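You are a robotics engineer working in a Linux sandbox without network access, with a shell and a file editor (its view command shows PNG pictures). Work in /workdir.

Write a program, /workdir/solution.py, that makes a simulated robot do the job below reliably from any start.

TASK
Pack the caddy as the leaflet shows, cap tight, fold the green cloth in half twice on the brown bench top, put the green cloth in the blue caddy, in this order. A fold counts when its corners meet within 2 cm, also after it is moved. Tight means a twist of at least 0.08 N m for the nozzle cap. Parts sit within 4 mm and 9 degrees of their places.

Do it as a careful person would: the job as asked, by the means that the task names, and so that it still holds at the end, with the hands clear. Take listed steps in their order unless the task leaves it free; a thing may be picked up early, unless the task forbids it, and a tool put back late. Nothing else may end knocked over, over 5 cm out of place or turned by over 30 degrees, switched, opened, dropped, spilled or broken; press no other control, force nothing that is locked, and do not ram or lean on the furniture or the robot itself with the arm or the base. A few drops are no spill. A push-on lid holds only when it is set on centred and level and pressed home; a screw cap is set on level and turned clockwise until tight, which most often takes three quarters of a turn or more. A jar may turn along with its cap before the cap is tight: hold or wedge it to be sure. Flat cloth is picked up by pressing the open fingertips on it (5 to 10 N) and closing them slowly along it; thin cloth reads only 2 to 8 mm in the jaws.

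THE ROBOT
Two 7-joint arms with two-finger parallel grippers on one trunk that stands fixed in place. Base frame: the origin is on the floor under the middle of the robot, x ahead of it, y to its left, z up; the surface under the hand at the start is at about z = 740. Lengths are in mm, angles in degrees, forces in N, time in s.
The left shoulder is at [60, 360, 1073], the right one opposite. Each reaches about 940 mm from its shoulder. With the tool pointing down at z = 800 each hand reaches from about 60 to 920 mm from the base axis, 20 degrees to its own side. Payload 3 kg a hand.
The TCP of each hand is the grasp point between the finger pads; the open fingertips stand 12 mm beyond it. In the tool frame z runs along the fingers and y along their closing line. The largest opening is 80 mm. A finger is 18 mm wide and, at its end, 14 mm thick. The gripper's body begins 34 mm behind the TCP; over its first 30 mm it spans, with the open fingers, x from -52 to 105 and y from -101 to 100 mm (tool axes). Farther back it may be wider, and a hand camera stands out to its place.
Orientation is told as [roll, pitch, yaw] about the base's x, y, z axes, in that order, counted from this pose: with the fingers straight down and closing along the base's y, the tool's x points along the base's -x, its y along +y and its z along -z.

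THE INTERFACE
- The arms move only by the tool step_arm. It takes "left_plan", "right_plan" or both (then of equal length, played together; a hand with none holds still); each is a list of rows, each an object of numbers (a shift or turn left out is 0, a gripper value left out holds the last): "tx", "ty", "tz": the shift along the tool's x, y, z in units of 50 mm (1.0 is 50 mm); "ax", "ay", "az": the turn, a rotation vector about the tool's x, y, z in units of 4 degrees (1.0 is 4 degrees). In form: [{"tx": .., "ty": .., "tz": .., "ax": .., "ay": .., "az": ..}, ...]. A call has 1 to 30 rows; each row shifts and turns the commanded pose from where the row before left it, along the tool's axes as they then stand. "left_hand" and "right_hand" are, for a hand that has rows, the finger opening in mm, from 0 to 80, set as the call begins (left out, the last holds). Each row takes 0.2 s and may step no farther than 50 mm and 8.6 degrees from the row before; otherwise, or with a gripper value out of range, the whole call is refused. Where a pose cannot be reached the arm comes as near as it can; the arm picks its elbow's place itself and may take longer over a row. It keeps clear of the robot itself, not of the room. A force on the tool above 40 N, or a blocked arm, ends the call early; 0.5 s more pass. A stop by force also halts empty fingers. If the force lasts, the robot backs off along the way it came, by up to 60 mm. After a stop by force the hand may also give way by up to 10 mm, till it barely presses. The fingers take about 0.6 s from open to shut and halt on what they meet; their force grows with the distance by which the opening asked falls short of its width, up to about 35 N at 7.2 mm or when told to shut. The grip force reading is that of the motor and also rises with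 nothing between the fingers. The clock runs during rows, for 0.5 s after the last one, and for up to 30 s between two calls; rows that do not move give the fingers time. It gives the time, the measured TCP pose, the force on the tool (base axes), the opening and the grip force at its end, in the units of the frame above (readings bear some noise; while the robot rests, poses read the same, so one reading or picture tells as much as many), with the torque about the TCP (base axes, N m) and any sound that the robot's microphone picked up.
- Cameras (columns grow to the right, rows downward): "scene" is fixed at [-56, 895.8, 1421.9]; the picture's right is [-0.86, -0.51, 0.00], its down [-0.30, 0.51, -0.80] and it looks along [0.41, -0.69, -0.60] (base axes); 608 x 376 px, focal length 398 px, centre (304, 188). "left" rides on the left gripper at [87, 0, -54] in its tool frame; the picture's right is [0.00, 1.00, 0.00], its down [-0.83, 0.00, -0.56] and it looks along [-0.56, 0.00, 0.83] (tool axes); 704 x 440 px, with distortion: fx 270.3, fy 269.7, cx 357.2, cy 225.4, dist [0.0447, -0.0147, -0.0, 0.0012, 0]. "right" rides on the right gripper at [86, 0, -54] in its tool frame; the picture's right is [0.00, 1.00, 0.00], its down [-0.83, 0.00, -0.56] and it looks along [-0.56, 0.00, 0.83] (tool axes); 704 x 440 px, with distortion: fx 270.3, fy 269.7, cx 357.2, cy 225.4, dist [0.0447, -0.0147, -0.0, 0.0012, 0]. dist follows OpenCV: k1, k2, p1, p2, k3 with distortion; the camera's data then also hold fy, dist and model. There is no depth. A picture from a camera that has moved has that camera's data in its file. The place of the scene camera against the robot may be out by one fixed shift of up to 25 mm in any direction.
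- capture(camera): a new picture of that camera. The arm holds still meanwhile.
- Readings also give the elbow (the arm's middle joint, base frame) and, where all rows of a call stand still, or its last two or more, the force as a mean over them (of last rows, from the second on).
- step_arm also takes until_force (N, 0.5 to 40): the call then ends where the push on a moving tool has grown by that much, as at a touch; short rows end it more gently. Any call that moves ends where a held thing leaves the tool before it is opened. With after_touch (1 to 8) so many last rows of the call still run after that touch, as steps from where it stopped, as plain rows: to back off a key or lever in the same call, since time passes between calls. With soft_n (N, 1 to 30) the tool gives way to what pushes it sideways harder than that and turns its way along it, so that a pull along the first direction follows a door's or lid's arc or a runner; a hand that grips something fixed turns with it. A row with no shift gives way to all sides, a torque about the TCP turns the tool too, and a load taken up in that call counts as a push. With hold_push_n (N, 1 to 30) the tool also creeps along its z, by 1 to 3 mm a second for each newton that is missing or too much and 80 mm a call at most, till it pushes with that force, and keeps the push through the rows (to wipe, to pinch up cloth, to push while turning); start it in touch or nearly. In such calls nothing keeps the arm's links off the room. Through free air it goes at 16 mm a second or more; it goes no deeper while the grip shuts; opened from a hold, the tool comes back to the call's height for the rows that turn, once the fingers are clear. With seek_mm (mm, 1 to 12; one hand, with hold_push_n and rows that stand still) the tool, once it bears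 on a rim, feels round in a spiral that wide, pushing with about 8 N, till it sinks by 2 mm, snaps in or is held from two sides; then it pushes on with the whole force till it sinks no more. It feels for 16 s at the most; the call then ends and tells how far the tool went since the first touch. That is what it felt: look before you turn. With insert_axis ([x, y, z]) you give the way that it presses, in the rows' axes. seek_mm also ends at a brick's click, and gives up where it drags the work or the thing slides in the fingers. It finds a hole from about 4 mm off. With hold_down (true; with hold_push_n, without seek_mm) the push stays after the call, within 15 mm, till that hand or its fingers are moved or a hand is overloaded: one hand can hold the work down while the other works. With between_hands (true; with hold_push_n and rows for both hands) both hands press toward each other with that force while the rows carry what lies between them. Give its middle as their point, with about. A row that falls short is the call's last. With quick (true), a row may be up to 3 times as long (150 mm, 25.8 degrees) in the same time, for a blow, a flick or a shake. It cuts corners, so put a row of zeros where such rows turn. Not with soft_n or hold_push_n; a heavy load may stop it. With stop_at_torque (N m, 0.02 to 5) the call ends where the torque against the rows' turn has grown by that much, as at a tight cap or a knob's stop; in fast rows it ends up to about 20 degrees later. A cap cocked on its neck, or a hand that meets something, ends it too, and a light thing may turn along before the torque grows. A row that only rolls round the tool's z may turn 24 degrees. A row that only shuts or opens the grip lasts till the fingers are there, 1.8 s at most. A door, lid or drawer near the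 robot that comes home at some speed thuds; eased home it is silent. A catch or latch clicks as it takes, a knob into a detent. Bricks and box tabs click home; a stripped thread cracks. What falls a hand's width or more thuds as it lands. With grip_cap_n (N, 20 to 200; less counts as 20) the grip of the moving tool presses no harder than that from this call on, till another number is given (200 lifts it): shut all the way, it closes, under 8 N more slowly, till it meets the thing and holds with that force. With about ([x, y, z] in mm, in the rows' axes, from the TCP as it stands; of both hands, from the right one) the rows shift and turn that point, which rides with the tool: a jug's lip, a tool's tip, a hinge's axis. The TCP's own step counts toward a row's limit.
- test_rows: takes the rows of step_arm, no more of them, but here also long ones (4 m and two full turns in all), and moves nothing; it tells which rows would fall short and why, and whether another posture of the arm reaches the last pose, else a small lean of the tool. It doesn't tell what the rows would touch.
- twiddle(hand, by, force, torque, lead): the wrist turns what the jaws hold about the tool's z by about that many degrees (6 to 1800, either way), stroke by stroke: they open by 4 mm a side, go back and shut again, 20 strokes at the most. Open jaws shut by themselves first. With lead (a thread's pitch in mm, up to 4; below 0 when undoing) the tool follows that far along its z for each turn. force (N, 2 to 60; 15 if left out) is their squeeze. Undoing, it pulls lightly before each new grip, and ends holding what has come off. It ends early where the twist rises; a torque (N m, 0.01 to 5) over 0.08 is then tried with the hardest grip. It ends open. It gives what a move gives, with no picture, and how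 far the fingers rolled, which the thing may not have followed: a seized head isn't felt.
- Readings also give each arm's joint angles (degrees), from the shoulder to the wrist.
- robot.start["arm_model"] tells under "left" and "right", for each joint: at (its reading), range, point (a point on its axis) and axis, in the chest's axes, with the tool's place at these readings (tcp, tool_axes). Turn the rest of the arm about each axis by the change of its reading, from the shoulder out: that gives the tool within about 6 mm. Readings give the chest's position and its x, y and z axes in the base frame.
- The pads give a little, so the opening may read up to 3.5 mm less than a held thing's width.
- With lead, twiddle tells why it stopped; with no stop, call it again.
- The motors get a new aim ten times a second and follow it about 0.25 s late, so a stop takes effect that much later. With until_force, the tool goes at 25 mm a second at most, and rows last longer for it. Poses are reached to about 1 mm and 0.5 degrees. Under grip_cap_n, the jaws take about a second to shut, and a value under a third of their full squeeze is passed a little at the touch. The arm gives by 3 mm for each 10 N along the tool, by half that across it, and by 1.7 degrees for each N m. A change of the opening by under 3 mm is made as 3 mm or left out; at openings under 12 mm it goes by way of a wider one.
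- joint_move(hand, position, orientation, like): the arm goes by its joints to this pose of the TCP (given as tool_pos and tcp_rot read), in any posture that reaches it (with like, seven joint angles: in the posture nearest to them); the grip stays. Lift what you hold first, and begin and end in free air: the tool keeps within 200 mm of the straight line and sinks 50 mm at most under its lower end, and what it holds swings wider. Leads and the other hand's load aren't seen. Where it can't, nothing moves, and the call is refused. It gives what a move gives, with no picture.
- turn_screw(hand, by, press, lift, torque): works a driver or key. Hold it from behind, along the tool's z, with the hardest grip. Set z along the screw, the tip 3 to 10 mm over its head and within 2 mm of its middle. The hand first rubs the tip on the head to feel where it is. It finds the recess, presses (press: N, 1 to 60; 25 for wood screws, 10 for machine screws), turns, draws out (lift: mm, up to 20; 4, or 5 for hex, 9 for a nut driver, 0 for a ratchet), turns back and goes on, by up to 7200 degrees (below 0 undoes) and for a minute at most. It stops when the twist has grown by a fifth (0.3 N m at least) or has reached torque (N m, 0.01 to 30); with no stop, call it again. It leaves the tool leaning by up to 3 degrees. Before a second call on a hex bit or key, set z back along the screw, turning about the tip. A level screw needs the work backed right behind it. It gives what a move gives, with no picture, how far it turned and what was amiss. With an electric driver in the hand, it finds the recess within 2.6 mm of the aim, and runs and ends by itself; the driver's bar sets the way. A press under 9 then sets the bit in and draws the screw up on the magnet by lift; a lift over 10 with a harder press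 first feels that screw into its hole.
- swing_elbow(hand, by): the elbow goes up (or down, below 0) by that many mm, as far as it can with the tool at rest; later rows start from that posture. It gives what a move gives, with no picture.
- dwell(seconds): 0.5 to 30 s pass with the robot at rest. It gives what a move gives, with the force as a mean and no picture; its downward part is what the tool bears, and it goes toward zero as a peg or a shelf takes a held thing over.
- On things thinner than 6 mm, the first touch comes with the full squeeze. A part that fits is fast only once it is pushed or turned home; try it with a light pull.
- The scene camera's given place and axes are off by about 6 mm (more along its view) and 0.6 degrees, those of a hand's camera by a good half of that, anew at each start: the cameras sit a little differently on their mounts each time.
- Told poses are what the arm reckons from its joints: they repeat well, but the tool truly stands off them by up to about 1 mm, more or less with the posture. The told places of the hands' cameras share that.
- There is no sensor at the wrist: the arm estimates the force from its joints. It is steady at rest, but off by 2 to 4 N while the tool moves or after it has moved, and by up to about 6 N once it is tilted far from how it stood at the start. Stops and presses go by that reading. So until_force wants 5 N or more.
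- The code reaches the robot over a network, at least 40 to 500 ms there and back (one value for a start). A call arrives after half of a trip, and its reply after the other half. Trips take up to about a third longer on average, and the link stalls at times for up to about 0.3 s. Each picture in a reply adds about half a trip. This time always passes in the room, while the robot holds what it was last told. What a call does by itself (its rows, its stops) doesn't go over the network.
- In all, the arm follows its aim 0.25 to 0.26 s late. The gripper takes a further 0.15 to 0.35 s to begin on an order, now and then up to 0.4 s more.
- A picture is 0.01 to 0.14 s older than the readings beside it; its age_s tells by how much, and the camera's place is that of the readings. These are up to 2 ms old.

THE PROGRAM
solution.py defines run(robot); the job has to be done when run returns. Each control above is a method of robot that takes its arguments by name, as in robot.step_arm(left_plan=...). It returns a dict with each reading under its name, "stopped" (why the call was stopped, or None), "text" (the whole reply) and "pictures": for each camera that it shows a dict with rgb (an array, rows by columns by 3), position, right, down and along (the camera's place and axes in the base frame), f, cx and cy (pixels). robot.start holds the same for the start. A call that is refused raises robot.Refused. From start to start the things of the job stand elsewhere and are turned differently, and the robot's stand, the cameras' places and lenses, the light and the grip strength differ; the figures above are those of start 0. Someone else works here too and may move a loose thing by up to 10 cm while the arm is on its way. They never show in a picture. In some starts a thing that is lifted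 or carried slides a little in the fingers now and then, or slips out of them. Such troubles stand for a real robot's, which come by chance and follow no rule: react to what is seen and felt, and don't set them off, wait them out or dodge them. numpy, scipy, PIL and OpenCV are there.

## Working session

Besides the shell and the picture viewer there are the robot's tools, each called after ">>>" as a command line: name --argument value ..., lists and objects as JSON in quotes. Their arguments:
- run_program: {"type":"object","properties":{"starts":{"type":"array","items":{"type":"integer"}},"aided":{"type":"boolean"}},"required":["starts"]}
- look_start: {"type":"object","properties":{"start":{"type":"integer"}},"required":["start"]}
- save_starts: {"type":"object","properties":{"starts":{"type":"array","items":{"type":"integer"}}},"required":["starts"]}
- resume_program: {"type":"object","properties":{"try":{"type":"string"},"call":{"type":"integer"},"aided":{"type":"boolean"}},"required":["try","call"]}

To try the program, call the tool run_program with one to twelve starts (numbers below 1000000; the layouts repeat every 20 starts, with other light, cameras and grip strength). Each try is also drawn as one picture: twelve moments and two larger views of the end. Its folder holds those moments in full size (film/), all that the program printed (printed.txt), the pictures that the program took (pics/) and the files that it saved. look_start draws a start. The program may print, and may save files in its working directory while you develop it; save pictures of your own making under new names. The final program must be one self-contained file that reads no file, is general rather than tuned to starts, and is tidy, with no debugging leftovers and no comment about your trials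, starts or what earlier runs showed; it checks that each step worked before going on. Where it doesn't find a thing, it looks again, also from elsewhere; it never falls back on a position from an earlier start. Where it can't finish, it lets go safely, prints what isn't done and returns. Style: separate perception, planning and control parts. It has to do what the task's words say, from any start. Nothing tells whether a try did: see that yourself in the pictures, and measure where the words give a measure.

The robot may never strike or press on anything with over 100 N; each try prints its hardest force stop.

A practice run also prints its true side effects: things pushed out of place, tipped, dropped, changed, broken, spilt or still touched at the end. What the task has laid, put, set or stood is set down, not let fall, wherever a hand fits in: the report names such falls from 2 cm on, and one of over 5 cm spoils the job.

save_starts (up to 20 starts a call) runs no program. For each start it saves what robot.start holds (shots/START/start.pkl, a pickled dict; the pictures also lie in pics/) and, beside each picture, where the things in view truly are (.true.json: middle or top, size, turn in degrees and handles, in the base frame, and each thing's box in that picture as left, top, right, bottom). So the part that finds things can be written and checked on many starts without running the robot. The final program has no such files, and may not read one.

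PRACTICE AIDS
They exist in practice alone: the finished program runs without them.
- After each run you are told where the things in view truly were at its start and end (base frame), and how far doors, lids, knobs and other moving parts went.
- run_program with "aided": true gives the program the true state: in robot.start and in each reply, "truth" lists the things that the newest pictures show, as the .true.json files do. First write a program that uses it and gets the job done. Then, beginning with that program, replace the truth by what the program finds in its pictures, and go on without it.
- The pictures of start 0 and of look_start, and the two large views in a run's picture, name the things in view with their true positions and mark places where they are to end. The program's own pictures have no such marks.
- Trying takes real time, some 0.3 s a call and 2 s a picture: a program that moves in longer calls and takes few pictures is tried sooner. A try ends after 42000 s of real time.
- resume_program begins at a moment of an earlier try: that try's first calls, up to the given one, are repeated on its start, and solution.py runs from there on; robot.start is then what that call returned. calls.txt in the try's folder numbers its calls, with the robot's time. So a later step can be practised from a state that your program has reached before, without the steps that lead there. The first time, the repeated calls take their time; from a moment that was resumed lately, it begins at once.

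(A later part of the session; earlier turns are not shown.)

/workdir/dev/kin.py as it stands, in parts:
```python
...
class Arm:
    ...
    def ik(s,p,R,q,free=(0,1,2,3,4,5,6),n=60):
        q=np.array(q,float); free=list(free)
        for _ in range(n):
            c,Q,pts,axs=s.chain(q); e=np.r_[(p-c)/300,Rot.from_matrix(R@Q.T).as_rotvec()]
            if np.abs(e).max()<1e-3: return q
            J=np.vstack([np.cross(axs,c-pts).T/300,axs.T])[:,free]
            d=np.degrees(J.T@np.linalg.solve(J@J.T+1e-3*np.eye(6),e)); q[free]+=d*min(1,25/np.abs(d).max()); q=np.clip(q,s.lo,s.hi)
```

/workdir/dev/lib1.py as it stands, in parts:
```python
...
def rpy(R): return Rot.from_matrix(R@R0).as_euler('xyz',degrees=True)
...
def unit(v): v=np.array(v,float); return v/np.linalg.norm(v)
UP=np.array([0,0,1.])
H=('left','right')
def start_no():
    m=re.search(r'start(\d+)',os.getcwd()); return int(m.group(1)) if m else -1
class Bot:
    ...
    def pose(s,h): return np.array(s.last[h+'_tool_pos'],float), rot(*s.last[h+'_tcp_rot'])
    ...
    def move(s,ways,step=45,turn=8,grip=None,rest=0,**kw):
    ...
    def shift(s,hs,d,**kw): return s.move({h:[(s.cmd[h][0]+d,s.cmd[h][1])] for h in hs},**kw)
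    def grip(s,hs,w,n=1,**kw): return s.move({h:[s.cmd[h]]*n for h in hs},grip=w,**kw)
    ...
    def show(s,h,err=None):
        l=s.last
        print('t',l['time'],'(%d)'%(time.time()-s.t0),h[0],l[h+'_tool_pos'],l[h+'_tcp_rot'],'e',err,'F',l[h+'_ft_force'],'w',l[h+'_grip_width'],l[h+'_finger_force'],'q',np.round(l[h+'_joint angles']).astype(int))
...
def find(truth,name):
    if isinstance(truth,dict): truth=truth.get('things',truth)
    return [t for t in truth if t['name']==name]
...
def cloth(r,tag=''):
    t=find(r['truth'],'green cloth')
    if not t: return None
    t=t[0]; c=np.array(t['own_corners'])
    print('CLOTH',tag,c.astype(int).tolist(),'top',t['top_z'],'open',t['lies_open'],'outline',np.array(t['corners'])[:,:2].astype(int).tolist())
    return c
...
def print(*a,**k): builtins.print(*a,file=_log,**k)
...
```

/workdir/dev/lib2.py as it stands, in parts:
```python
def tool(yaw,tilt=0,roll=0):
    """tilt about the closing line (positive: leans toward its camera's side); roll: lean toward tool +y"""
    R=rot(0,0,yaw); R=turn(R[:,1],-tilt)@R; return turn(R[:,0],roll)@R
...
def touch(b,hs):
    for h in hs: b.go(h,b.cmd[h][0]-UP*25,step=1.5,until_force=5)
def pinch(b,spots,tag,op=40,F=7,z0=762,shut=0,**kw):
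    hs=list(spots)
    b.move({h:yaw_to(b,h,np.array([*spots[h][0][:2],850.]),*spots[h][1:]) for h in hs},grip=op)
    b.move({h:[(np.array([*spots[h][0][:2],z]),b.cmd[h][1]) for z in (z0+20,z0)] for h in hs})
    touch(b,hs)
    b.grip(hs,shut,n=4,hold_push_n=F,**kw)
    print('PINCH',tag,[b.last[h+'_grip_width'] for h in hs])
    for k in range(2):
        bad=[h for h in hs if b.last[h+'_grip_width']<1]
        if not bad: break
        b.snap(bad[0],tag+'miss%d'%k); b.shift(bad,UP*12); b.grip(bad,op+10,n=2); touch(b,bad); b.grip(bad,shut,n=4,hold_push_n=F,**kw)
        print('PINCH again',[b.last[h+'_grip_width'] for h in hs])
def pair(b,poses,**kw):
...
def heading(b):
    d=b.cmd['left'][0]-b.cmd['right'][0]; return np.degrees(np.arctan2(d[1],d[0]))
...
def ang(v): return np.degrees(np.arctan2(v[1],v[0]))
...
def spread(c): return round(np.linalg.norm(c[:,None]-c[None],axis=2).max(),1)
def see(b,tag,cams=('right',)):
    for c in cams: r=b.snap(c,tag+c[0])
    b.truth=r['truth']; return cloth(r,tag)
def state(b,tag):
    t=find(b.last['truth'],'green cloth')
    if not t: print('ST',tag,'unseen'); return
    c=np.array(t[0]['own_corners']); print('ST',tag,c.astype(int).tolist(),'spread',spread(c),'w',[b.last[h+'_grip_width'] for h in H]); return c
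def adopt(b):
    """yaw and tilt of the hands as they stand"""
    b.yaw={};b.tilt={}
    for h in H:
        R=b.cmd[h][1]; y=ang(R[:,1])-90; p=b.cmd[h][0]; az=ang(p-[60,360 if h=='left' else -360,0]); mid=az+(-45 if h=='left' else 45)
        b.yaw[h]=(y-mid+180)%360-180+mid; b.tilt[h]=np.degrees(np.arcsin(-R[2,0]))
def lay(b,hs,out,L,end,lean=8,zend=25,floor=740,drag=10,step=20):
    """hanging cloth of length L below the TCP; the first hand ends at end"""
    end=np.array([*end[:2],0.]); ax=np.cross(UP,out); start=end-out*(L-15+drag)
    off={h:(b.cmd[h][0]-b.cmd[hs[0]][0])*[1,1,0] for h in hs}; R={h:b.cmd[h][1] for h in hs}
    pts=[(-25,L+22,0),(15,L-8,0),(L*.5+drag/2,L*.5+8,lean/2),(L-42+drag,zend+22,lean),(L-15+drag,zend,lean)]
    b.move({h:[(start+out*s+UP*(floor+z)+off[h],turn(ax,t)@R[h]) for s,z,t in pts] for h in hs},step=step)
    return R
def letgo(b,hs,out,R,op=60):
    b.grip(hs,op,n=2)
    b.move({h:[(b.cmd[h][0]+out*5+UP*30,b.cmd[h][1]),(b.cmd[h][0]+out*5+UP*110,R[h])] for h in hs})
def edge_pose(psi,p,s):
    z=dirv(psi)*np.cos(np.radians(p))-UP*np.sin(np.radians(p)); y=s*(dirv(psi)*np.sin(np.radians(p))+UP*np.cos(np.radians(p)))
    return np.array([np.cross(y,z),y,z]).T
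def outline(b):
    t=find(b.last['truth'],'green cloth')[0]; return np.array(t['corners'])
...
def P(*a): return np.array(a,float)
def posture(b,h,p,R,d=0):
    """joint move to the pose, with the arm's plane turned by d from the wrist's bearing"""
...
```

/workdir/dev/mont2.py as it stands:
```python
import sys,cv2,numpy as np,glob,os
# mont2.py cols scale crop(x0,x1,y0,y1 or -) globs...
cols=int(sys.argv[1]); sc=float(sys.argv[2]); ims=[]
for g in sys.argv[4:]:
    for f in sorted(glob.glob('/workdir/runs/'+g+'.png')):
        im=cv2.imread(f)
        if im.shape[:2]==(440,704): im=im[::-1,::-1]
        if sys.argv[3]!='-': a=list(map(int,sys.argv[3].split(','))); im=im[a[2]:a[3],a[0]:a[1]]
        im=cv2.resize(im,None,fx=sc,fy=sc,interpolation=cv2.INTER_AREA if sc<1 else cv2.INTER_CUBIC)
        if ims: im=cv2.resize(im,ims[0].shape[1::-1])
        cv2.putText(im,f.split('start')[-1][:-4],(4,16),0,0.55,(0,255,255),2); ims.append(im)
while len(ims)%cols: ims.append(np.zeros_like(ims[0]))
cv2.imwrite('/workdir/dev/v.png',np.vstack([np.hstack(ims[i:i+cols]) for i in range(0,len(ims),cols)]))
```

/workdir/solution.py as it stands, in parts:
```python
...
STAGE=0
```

View /workdir/dev/v.png

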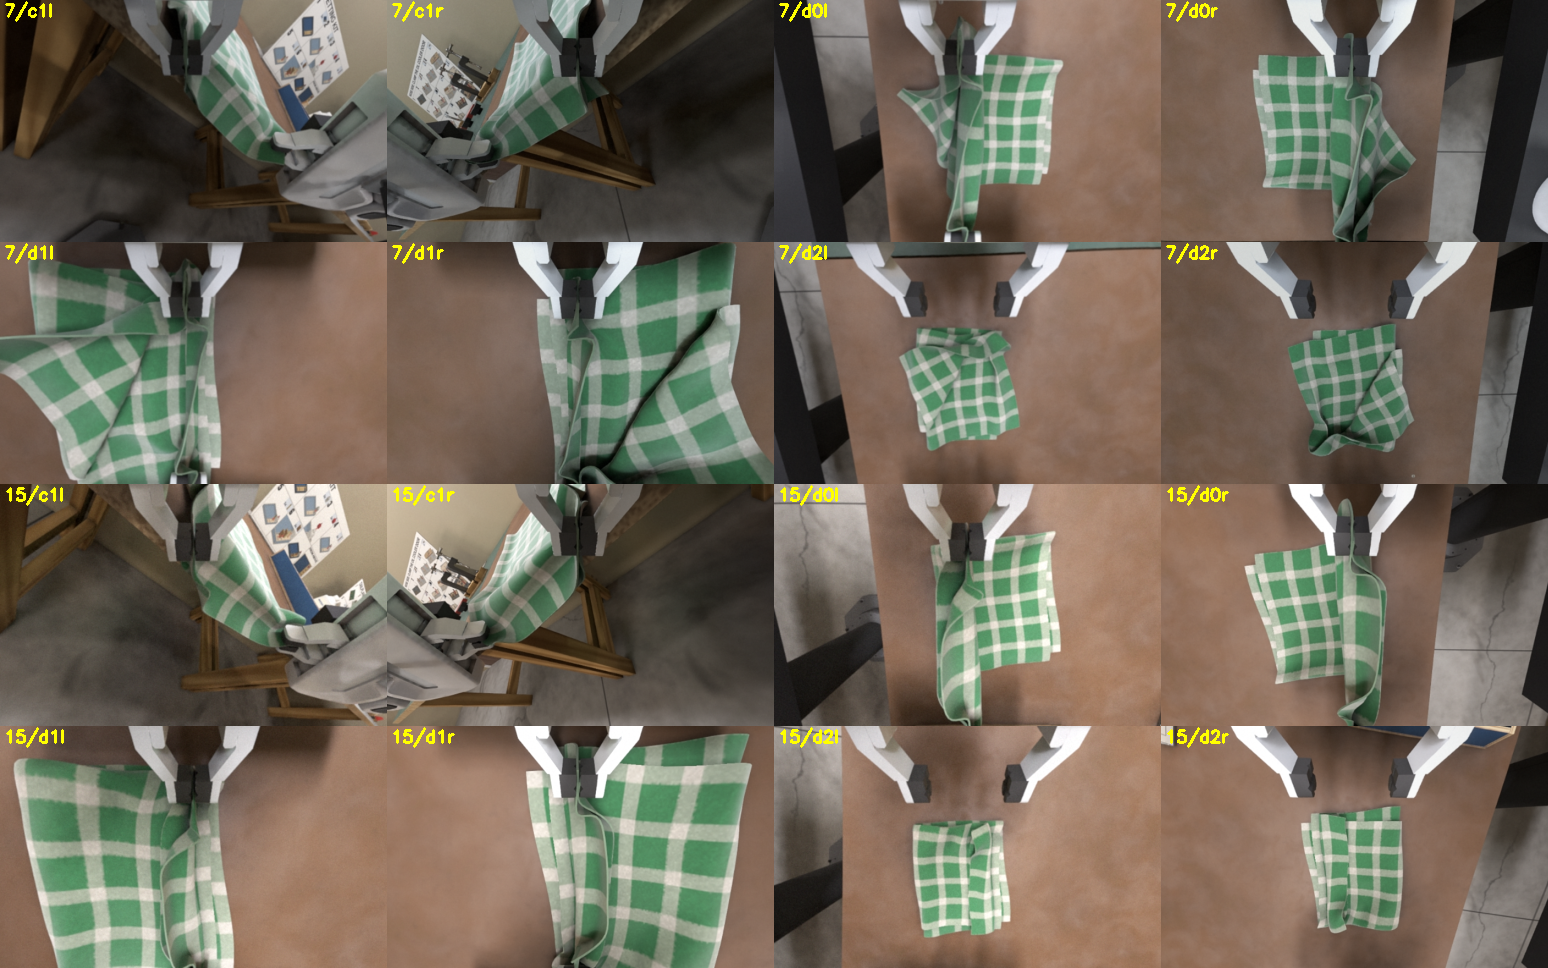

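```bash
cd /workdir
grep -E "CLOTH (e|f|g)" runs/027_start15/log.txt | cut -c1-200; grep -A1 "^like" runs/027_start{0,5,15}/log.txt | grep -E "\] \[4[45]|\] \[-4[45]" | sed 's/e \[.*q / /'; python3 dev/mont2.py 4 0.55 - '027_start15/e0*' '027_start15/f[01]*' '027_start15/g[012]*'; python3 - <<'E'
import cv2
a=cv2.imread('/workdir/dev/v.png'); b=cv2.imread('/workdir/runs/027_start15/film.png'); print(a.shape,b.shape)
E
```

```text
CLOTH e0 [[374, 185, 732], [374, 257, 743], [367, 260, 743], [364, 203, 722]] top 775.0 open 0.25 outline [[360, 342], [374, 185], [553, 188], [564, 327]]
CLOTH e1 [[371, 184, 729], [374, 257, 741], [366, 260, 741], [363, 203, 719]] top 775.0 open 0.26 outline [[371, 184], [550, 180], [566, 319], [363, 342]]
CLOTH f [[371, 184, 729], [374, 257, 742], [366, 260, 741], [363, 203, 719]] top 775.0 open 0.26 outline [[371, 184], [550, 180], [566, 319], [363, 342]]
CLOTH f0 [[371, 184, 729], [374, 257, 741], [366, 260, 741], [363, 203, 719]] top 775.0 open 0.26 outline [[371, 184], [550, 180], [566, 319], [363, 342]]
CLOTH f1 [[374, 216, 771], [374, 258, 742], [366, 259, 743], [354, 224, 769]] top 775.0 open 0.23 outline [[354, 224], [541, 176], [560, 315], [362, 330]]
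CLOTH g0 [[655, -85, 1020], [672, -36, 996], [673, -36, 996], [658, -67, 1032]] top 1032.0 open 0.08 outline [[647, -108], [731, -97], [712, 20], [670, 49]]
CLOTH g1 [[473, -84, 785], [496, -36, 775], [497, -39, 773], [493, -73, 809]] top 809.0 open 0.21 outline [[473, -84], [615, -125], [652, 24], [493, 50]]
runs/027_start0/log.txt-t 53.9 (358) r [329.5, 193.2, 850.9] [44.9, -0.1, -8.0]  [ 43  35  11 131 -32 -29  93]
runs/027_start0/log.txt-t 56.6 (366) l [380.1, 519.4, 879.9] [-45.0, 0.1, 8.0]  [  46  -66 -100  148  -34   60   -6]
runs/027_start5/log.txt-t 51.9 (351) r [329.6, 41.6, 850.0] [44.9, -0.1, -8.0]  [ 33  13  22 142 133  21 -69]
runs/027_start5/log.txt-t 54.3 (356) l [380.3, 479.7, 879.5] [-45.2, 0.0, 8.1]  [ 37   6 -74 151  49  66 -67]
runs/027_start15/log.txt-t 59.8 (415) r [378.5, 129.2, 850.1] [45.2, 0.0, -8.2]  [ 34  26  25 123 126  12 -63]
runs/027_start15/log.txt-t 62.1 (421) l [379.8, 479.6, 880.5] [-45.0, 0.1, 8.0]  [ 40   6 -76 151  49  66 -67]
runs/027_start15/log.txt-t 115.4 (896) r [378.2, 156.1, 850.0] [45.3, 0.2, -8.1]  [ 36  29  25 118 126  10 -61]
runs/027_start15/log.txt-t 117.7 (900) l [380.0, 479.6, 879.5] [-45.1, -0.1, 8.0]  [ 37   6 -74 151  49  65 -67]
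(726, 1548, 3) (1000, 1280, 3)
```

View /workdir/dev/v.png

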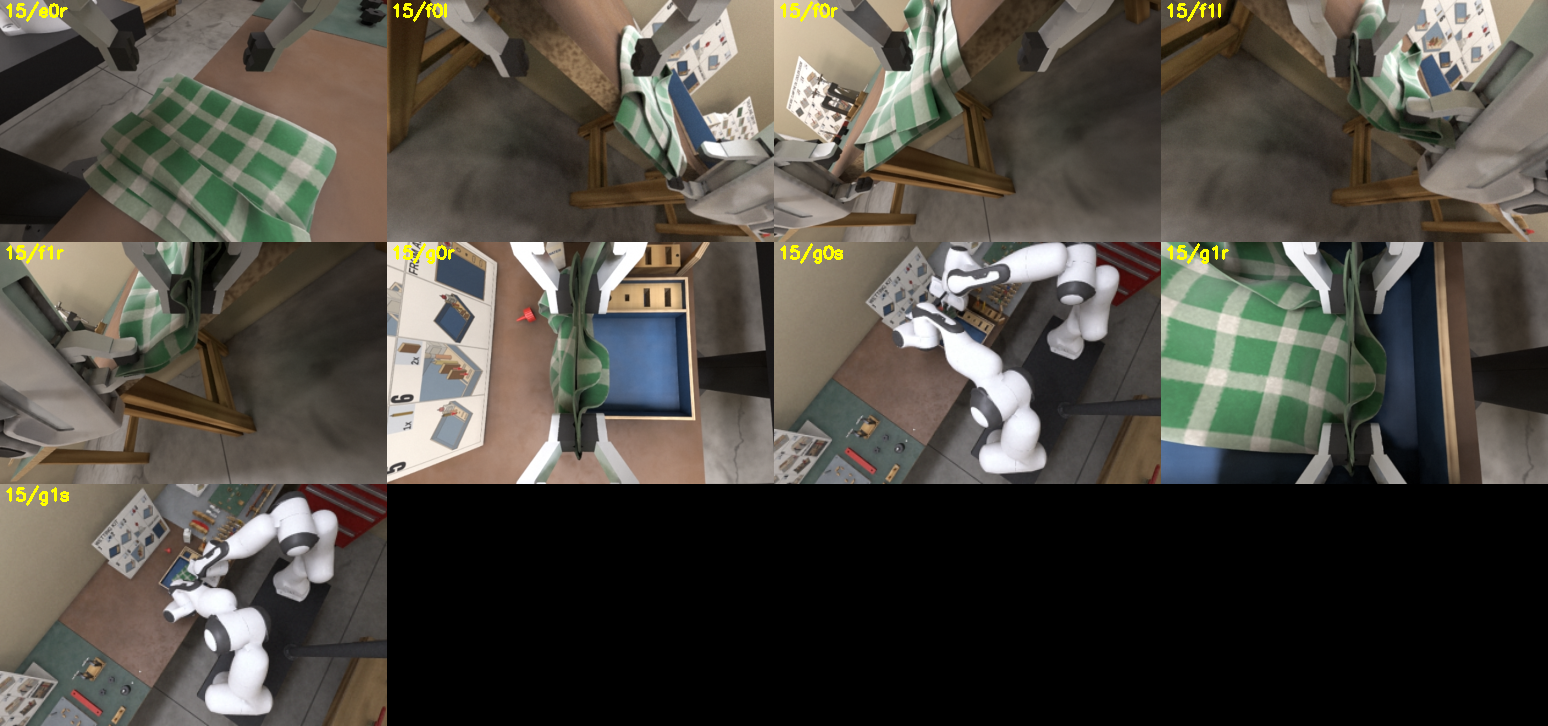

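```bash
cd /workdir; python3 - <<'E'
import glob,re,ast,numpy as np
np.set_printoptions(precision=0,suppress=True)
for d in sorted(glob.glob('runs/0*')):
    try: L=open(d+'/log.txt').read().split('\n')
    except: continue
    cs=[(l.split()[1] if not l.split()[1].startswith('[') else '',np.array(ast.literal_eval(re.search(r'\[\[.*?\]\]',l).group(0)),float)) for l in L if l.startswith('CLOTH')]
    if not cs: continue
    c0=cs[0][1]
    for tag,c in cs[1:]:
        A,B,C,D=c
        if c[:,2].max()<750 and np.linalg.norm(B-C)<60 and np.linalg.norm(A-D)<60 and np.linalg.norm(A-B)>280:
            u=(A+D-B-C); u/=np.linalg.norm(u); n=np.cross(u,[0,0,1])
            v=c0[0]+c0[3]-c0[1]-c0[2]
            print(d[5:],tag,'yaw0',round(np.degrees(np.arctan2(v[1],v[0]))-90),'head',round(np.degrees(np.arctan2(u[1],u[0]))),'C-B(perp,par)',np.array([(C-B)@n,(C-B)@u]),'D-A',np.array([(D-A)@n,(D-A)@u]),'dz',C[2]-B[2],D[2]-A[2]); break
E
python3 -c "import mujoco" 2>&1 | tail -1
```

```text
006_start40  yaw0 -7 head 91 C-B(perp,par) [ -6. -20.] D-A [-15. -11.] dz -2.0 -4.0
012_start0 a20 yaw0 -7 head 91 C-B(perp,par) [ 3. -6.] D-A [ 3. -5.] dz 2.0 1.0
012_start100 a20 yaw0 -7 head 91 C-B(perp,par) [ 2. -3.] D-A [ 1. -5.] dz 2.0 1.0
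012_start20 a20 yaw0 -7 head 91 C-B(perp,par) [ 2. -5.] D-A [ 2. -5.] dz 2.0 1.0
012_start40 a1 yaw0 -7 head 90 C-B(perp,par) [ 7. -4.] D-A [14. -8.] dz 1.0 3.0
012_start60 a1 yaw0 -7 head 90 C-B(perp,par) [ 2. -6.] D-A [19. -9.] dz 1.0 2.0
012_start80 a20 yaw0 -7 head 90 C-B(perp,par) [ 4. -4.] D-A [ 1. -4.] dz 2.0 1.0
013_start0 a20 yaw0 -7 head 0 C-B(perp,par) [ 5. -8.] D-A [ 4. -9.] dz 2.0 1.0
013_start100 a20 yaw0 -7 head 0 C-B(perp,par) [ 3. -6.] D-A [ 5. -9.] dz 2.0 1.0
013_start20 a20 yaw0 -7 head 2 C-B(perp,par) [ 5. -7.] D-A [ 2. -6.] dz 2.0 1.0
013_start40 a1 yaw0 -7 head -2 C-B(perp,par) [ 4. -6.] D-A [ 21. -11.] dz 0.0 2.0
013_start60 a1 yaw0 -7 head -1 C-B(perp,par) [ 6. -7.] D-A [ 21. -13.] dz 4.0 3.0
013_start80 a20 yaw0 -7 head 0 C-B(perp,par) [ 2. -7.] D-A [ 1. -9.] dz 2.0 1.0
014_start0 a20 yaw0 -7 head 0 C-B(perp,par) [13. -3.] D-A [ 0. -3.] dz 2.0 2.0
014_start113 a20 yaw0 0 head 1 C-B(perp,par) [ 8. -8.] D-A [ 6. -7.] dz 2.0 1.0
014_start134 a20 yaw0 -5 head 1 C-B(perp,par) [ 4. -9.] D-A [ 3. -7.] dz 2.0 1.0
014_start155 a20 yaw0 -7 head 1 C-B(perp,par) [ 4. -9.] D-A [ 4. -9.] dz 2.0 1.0
014_start21 a20 yaw0 4 head 0 C-B(perp,par) [ 9. -5.] D-A [-1. -5.] dz 2.0 2.0
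014_start44 a20 yaw0 -8 head 1 C-B(perp,par) [ 2. -7.] D-A [-0. -8.] dz 2.0 2.0
014_start66 a20 yaw0 -7 head 0 C-B(perp,par) [ 8. -4.] D-A [-0. -5.] dz 2.0 2.0
014_start87 a20 yaw0 3 head 1 C-B(perp,par) [ 2. -9.] D-A [ 1. -9.] dz 2.0 1.0
015_start107 a20 yaw0 3 head 1 C-B(perp,par) [ 9. -9.] D-A [ 12. -11.] dz 2.0 0.0
015_start27 a20 yaw0 3 head 1 C-B(perp,par) [ 6. -6.] D-A [-0. -7.] dz 2.0 1.0
015_start47 a20 yaw0 3 head 1 C-B(perp,par) [ 3. -8.] D-A [-0. -7.] dz 2.0 2.0
015_start67 a20 yaw0 3 head 1 C-B(perp,par) [  1. -10.] D-A [  5. -10.] dz 1.0 1.0
015_start7 a20 yaw0 3 head 0 C-B(perp,par) [11. -7.] D-A [ 9. -9.] dz 1.0 0.0
015_start87 a20 yaw0 3 head 1 C-B(perp,par) [ -0. -10.] D-A [  6. -13.] dz 1.0 1.0
020_start14 a2 yaw0 -5 head 1 C-B(perp,par) [ 3. -7.] D-A [  6. -10.] dz -4.0 1.0
020_start5 a2 yaw0 16 head 1 C-B(perp,par) [ 6. -7.] D-A [ 2. -9.] dz -2.0 1.0
020_start7 a2 yaw0 3 head 1 C-B(perp,par) [ 4. -7.] D-A [ 6. -9.] dz -3.0 1.0
021_start20 a2 yaw0 -7 head 90 C-B(perp,par) [ 5. -5.] D-A [ 6. -6.] dz -1.0 -2.0
021_start25 a2 yaw0 16 head 90 C-B(perp,par) [ 7. -6.] D-A [ 7. -7.] dz -1.0 -2.0
021_start5 a2 yaw0 16 head 90 C-B(perp,par) [ 7. -6.] D-A [ 7. -8.] dz -1.0 -2.0
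023_start0 a2 yaw0 -7 head 1 C-B(perp,par) [ 1. -7.] D-A [  3. -23.] dz 1.0 1.0
023_start25 a2 yaw0 16 head -1 C-B(perp,par) [ 21. -27.] D-A [ 5. -8.] dz 0.0 1.0
023_start35 a2 yaw0 -7 head 1 C-B(perp,par) [ 3. -7.] D-A [ 3. -8.] dz 2.0 1.0
023_start5 a2 yaw0 16 head 1 C-B(perp,par) [ 1. -9.] D-A [  2. -10.] dz 1.0 3.0
024_start0 a2 yaw0 -7 head 89 C-B(perp,par) [12. -4.] D-A [2. 0.] dz 1.0 1.0
027_start0 a2 yaw0 -7 head 90 C-B(perp,par) [12. -4.] D-A [ 9. -3.] dz 1.0 0.0
027_start15 a2 yaw0 -7 head 91 C-B(perp,par) [ 6. -5.] D-A [ 5. -2.] dz 2.0 1.0
027_start5 a2 yaw0 16 head 91 C-B(perp,par) [ 1. -9.] D-A [  9. -10.] dz 2.0 1.0
027_start7 a2 yaw0 3 head 92 C-B(perp,par) [17. -6.] D-A [19. -8.] dz 0.0 0.0
```

```bash
cd /workdir; for s in 5 15; do grep -E "^t .* r " runs/027_start$s/log.txt | sed -E 's/\([0-9]+\)//; s/e \[.*q / /' | awk '$2>50' | head -24; echo; done;  grep -E "^t .* l " runs/027_start15/log.txt | sed -E 's/\([0-9]+\)//; s/e \[.*q / /' | awk '$2>50'
```

```text
t 51.9  r [329.6, 41.6, 850.0] [44.9, -0.1, -8.0]  [ 33  13  22 142 133  21 -69]
t 56.9  r [328.9, 61.1, 742.8] [44.9, -0.1, -7.9]  [ 37  33  16 132 146  27 -88]
t 59.0  r [329.2, 126.6, 746.3] [44.9, -0.1, -7.9]  [ 42  38  16 121 148  21 -86]
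t 61.2  r [328.9, 127.8, 747.5] [45.2, 0.1, -7.7]  [ 42  38  17 121 148  21 -86]
t 66.4  r [478.8, 127.7, 868.8] [-0.2, 45.4, -89.9]  [ -5  66  68  92 136 -26 -28]
t 68.7  r [552.0, 119.0, 818.4] [-0.2, 45.3, -90.9]  [  4  74  54  66 164 -33 -61]

t 50.2  r [413.7, 308.8, 766.6] [0.0, -2.1, 62.1]  [67 61 -6 70  8 48 -4]
t 52.9  r [413.9, 308.5, 754.8] [-0.1, -2.1, 62.1]  [66 62 -6 69  8 47 -3]
t 55.0  r [417.1, 303.8, 753.8] [-0.3, -0.1, 56.0]  [67 63 -7 67  8 50  2]
t 56.0  r [417.3, 301.9, 828.3] [0.1, 0.3, 56.0]  [67 54 -7 71  7 55  2]
t 59.8  r [378.5, 129.2, 850.1] [45.2, 0.0, -8.2]  [ 34  26  25 123 126  12 -63]
t 63.5  r [379.5, 149.3, 742.7] [44.9, -0.3, -7.6]  [ 42  42  15 112 137  18 -76]
t 65.2  r [378.7, 214.4, 746.0] [44.7, -0.3, -7.6]  [ 46  49  18 100 135  10 -73]
t 71.4  r [378.0, 215.2, 747.3] [44.9, -0.2, -7.5]  [ 46  48  18 100 135  10 -72]
t 76.8  r [529.3, 215.6, 867.9] [0.1, 44.8, -89.7]  [37 42 15 97 68 22 75]
t 79.8  r [653.6, 236.5, 767.3] [0.1, 45.0, -81.4]  [37 76  7 48 50 43 84]
t 82.5  r [653.5, 236.9, 768.1] [0.3, 45.1, -81.3]  [37 76  7 49 50 43 84]
t 84.2  r [620.1, 187.6, 886.7] [-0.3, 44.9, -81.8]  [33 48  9 82 54 40 79]
t 93.7  r [579.0, 269.0, 849.8] [-0.1, 22.6, -129.3]  [  34   58   22   73  -31   31 -164]
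t 95.0  r [579.2, 269.4, 766.0] [0.1, 23.2, -129.8]  [  37   67   18   68  -32   26 -163]
t 97.2  r [579.3, 270.1, 758.9] [0.2, 23.2, -129.8]  [  38   68   18   67  -32   25 -163]
t 101.9  r [436.2, 282.0, 757.3] [0.2, 0.1, 122.4]  [ 56  60   5  71  -6  49 -60]
t 102.8  r [436.4, 280.3, 833.7] [-0.1, 0.0, 122.3]  [ 55  52   6  76  -6  53 -60]
t 106.7  r [414.6, 287.6, 764.3] [0.4, -0.1, 5.0]  [ 71  59 -13  75  16  48  49]
t 108.5  r [414.4, 288.0, 759.1] [0.3, -0.1, 5.1]  [ 71  60 -13  74  15  48  49]
t 110.7  r [417.5, 283.8, 757.8] [0.0, -0.1, 0.0]  [ 71  60 -14  75  16  48  53]
t 111.7  r [416.7, 282.8, 834.2] [-0.1, 0.0, -0.1]  [ 72  51 -15  78  14  53  54]
t 115.4  r [378.2, 156.1, 850.0] [45.3, 0.2, -8.1]  [ 36  29  25 118 126  10 -61]
t 119.2  r [380.2, 175.1, 742.5] [45.0, -0.2, -8.1]  [ 46  44  14 108 137  16 -74]
t 121.0  r [379.8, 240.2, 745.6] [44.7, -0.2, -8.0]  [ 48  52  17  94 133   8 -69]

t 62.1  l [379.8, 479.6, 880.5] [-45.0, 0.1, 8.0]  [ 40   6 -76 151  49  66 -67]
t 63.5  l [379.3, 443.2, 742.4] [-45.2, 0.0, 8.0]  [ 21  39 -46 146  80  72 -89]
t 65.2  l [379.3, 378.6, 746.6] [-45.0, 0.0, 8.0]  [ 28  32 -43 151  87  66 -87]
t 71.4  l [379.0, 378.3, 746.7] [-45.0, 0.0, 8.0]  [ 28  32 -43 151  87  66 -87]
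t 76.8  l [529.0, 377.2, 868.9] [-0.3, 45.1, 89.7]  [ 36  26 -53 132  68  74  27]
t 79.8  l [630.5, 395.1, 764.5] [0.0, 45.4, 98.3]  [ 22  50 -41 110  85  77  29]
t 82.5  l [630.1, 396.3, 763.7] [-0.2, 45.0, 98.2]  [ 22  50 -41 110  84  76  29]
t 84.2  l [583.3, 432.4, 886.1] [-0.3, 45.0, 98.2]  [ 29  32 -53 122  71  79  33]
t 87.2  l [480.0, 559.9, 1000.4] [-0.1, 0.0, 0.0]  [ 23 -13 -48 140 -13  50 -16]
t 117.7  l [380.0, 479.6, 879.5] [-45.1, -0.1, 8.0]  [ 37   6 -74 151  49  65 -67]
t 119.2  l [378.6, 392.5, 743.0] [-45.2, -0.1, 7.9]  [ 28  36 -45 150  86  70 -88]
t 121.0  l [378.5, 327.7, 747.2] [-45.2, 0.0, 8.0]  [ 36  31 -42 154  94  65 -85]
t 123.0  l [378.9, 325.7, 751.4] [-46.2, -0.4, 7.6]  [ 36  30 -42 154  93  66 -86]
t 128.5  l [529.9, 323.7, 867.3] [0.8, 44.2, 90.9]  [ 40  23 -50 134  70  68  31]
t 130.3  l [559.9, 323.5, 997.2] [0.9, 44.2, 91.0]  [ 47   6 -57 129  52  69  51]
t 133.9  l [671.1, 32.1, 996.3] [0.5, 46.5, 90.6]  [ 53  31 -40 101  76  65  67]
t 138.3  l [494.8, 34.0, 775.3] [-0.5, 46.2, 89.9]  [ 58  35 -28 128 106  52  33]
t 140.6  l [496.4, 34.6, 776.2] [-1.0, 47.9, 89.4]  [ 57  35 -28 128 106  54  31]
```

```bash
cd /workdir
cat > dev/lib3.py <<'E'
SG={'right':1,'left':-1}
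LAY=[(420,-60),(570,-110),(570,-110),(520,-110),(470,-160),(520,-160),(520,-60),(470,-210),(520,-110),(520,-210),(570,-210),(570,-210),(470,-110),(570,-160),(620,-160),(570,-60),(470,-110),(520,-210),(470,-110),(520,-160)]
def slerp(R,Q,t): return R@Rot.from_rotvec(Rot.from_matrix(R.T@Q).as_rotvec()*t).as_matrix()
def flat(v): return np.array(v,float)*[1,1,0]
def unroll(c,edge):
    c=np.array(c,float); 
    if c[2]<738: c[0]=edge-np.hypot(edge-c[0],741-c[2])
    return flat(c)
def settle(b,h,p,R,seed,d=None):
    a=b.arm[h]; seed=list(seed)
    if d is not None: seed[0]=ang(p-210*R[:,2]-a.point[0])+d; seed[2]=-d
    q=a.ik(p,R,seed,free=range(0 if d is None else 1,7),n=200)
    b.last=b.r.joint_move(hand=h,position=p.tolist(),orientation=rpy(R).tolist(),like=q.tolist()); b.cmd[h]=b.pose(h); print('like',q.round().astype(int)); b.show(h,b.cmd[h][0]-p)
def slide(b,s,e,T,via=None):
    v=flat(s)-[60,-360,0]; r=np.linalg.norm(v); az=ang(v); t=float(np.clip((r-750)*.35,0,32)); y0=az+(180 if T<-45 else 0)
    if t==0: y0=-T
    R=lambda k: tool(y0+T*k,(-t if T<-45 else min(t,20))*max(0,1-k*1.5))
    if np.linalg.norm(flat(b.cmd['right'][0]-s))>80 or abs(T)>45: posture(b,'right',P(s[0],s[1],850),R(0),-15)
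    b.move({'right':[(P(s[0],s[1],800),R(0)),(P(s[0],s[1],766),R(0))]},grip=72)
    touch(b,['right']); z=b.cmd['right'][0][2]; m=e if via is None else via
    b.move({'right':[b.cmd['right']]*2+[(P(*(s+(m-s)*k/6)[:2],z),R(k/6)) for k in range(1,7)]+([] if via is None else [(P(e[0],e[1],z),R(1))])},step=16,hold_push_n=6)
    b.shift(['right'],UP*80)
def to_edge(b,get,edge,yl,tag,over=28,tries=2):
    for k in range(tries+1):
        r,l=get(); W=np.linalg.norm(l-r); T=(90-ang(l-r)+180)%360-180; u=unit(l-r)
        print('EDGE',tag,r-[edge,0,0],l-[edge,yl,0],round(T,1))
        if max(abs(r[0]-edge+over),abs(l[0]-edge+over))<7 and abs(l[1]-yl)<25: return
        if k==tries: return
        if abs(l[1]-yl)<20 and abs(T)<10: yl=l[1]
        inw=np.cross(u,UP); ins=over+(22 if abs(T)<45 else 40); a=W/2 if edge>260 else 55; e=P(edge-over+ins,yl-W+a,0)
        slide(b,r+u*a+inw*ins,e,T,e+[70,0,0] if abs(T)>45 else None); see(b,tag+str(k))
def clamp2(b,r,l,edge,tag,z=747,deep=22,p=20):
    y={'right':r[1],'left':l[1]}; R={h:edge_pose(82*SG[h],p,SG[h]) for h in H}; x=edge-16
    settle(b,'right',P(max(x,330),y['right']-70,870),R['right'],[42,20,5,135,130,40,-69],0)
    settle(b,'left',P(max(x,380),max(y['left']+70,480),880),R['left'],[38,6,-75,151,50,66,-67])
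    b.move({h:[(P(x,y[h]-SG[h]*50,842),R[h]),(P(x,y[h]-SG[h]*40,z),R[h])] for h in H},grip=72)
    b.move({h:[(P(x,y[h]+SG[h]*deep,z),R[h])] for h in H},step=20); see(b,tag+'0',H); b.grip(H,0,n=4)
    print('CLAMP',[b.last[h+'_grip_width'] for h in H]); see(b,tag+'1',H)
    return R
def peel(b,R,R1,spread=0):
    p0={h:b.cmd[h][0] for h in H}
    b.move({h:[(p0[h]+[dx,-SG[h]*spread*k,dz],slerp(R[h],R1[h],k)) for dx,dz,k in [(0,82,0),(30,102,.5),(70,112,1),(105,115,1)]] for h in H},step=20)
E
cat > dev/e23.py <<'E'
def fold(b,R,getfar,tag,tilt,z1,back,spread):
    R1={h:tool(-90*SG[h],-tilt) for h in H}; peel(b,R,R1,spread); see(b,tag+'0',H); far,u=getfar()
    p0={h:b.cmd[h][0] for h in H}; inw=np.cross(u,UP); th=ang(u)-90; W=p0['left'][1]-p0['right'][1]
    p1={h:far-u*(22-spread+W*(h=='right'))-inw*back+UP*z1 for h in H}; R1={h:tool(-90*SG[h]+th,-tilt) for h in H}
    b.move({h:[(flat(p0[h]+(p1[h]-p0[h])*s)+UP*(p1[h][2]+(p0[h][2]-p1[h][2])*z),R1[h]) for s,z in [(.3,.85),(.7,.35),(1,0)]] for h in H},step=20,rest=1)
    see(b,tag+'1',H); b.grip(H,18,n=2); state(b,'open')
    b.shift(H,inw*55,step=12); see(b,tag+'2',H)
    b.move({h:[(b.cmd[h][0]+UP*30,R1[h]),(b.cmd[h][0]+UP*100-inw*60,R1[h])] for h in H})
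    return see(b,tag+'3',H)
def run(robot):
    b=Bot(robot); adopt(b); n=start_no()//20; b.arm={h:Arm(robot.start,h) for h in H}
    cx,cy=LAY[start_no()%20]
    edge=cx-175; yl=max(cy+480,455 if edge<270 else 330 if edge<320 else 260)
    own=lambda: np.array(find(b.last['truth'],'green cloth')[0]['own_corners'])
    park=lambda: posture(b,'left',P(480,560,1000),tool(0))
    if STAGE<1:
        A,B,C,D=cloth(robot.start)
        o=(A+B+C+D)/4; u=unit(A+D-B-C); th=ang(u); hw=np.linalg.norm(A+D-B-C)/4; S=20
        pinch(b,{'right':(o-u*(hw-S),th),'left':(o+u*(hw-S),th)},'a0',50,8)
        yk=cy+200; xa=max(590,edge+225); p=b.cmd['right'][0]; a=heading(b); L=202
        pair(b,[([p[0],p[1],740+L+25],a),([xa-232,yk+20,740+L+25],90)],step=30,rest=2)
        out=P(1,0,0); R=lay(b,H[::-1],out,L,[xa-10,yk+20]); letgo(b,H,out,R)
        A,B,C,D=see(b,'a2'); print('FOLD1',B-C,A-D); park()
    def ends():
        A,B,C,D=own(); K=unroll((B+C)/2,edge); ol=outline(b); u=unit(flat(A+D)/2-K); g=K-np.cross(UP,u)*198
        E=ol[np.argmin(np.linalg.norm(flat(ol)-g,axis=1))]; E=unroll(E,edge) if np.linalg.norm(flat(E)-g)<30 else g
        return E,K
    def far():
        A,B,C,D=own(); K2=flat(A+D)/2; ol=outline(b); E2=flat(ol[np.argmax(ol[:,0]-ol[:,1])]); print('far',K2,E2)
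        return K2,unit(K2-E2)
    if STAGE<2: to_edge(b,ends,edge,yl,'b')
    if STAGE<3:
        see(b,'c'); R=clamp2(b,*ends(),edge,'c'); c=fold(b,R,far,'d',*[(70,784,54,0),(55,770,44,2),(45,765,40,5)][n%3]); print('FOLD2',spread(c),(c-c.mean(0))[:,:2].round().tolist())
E
(cat dev/lib1.py dev/kin.py dev/lib2.py dev/lib3.py dev/e23.py; echo STAGE=0) > solution.py
```

```text
(no output)
```

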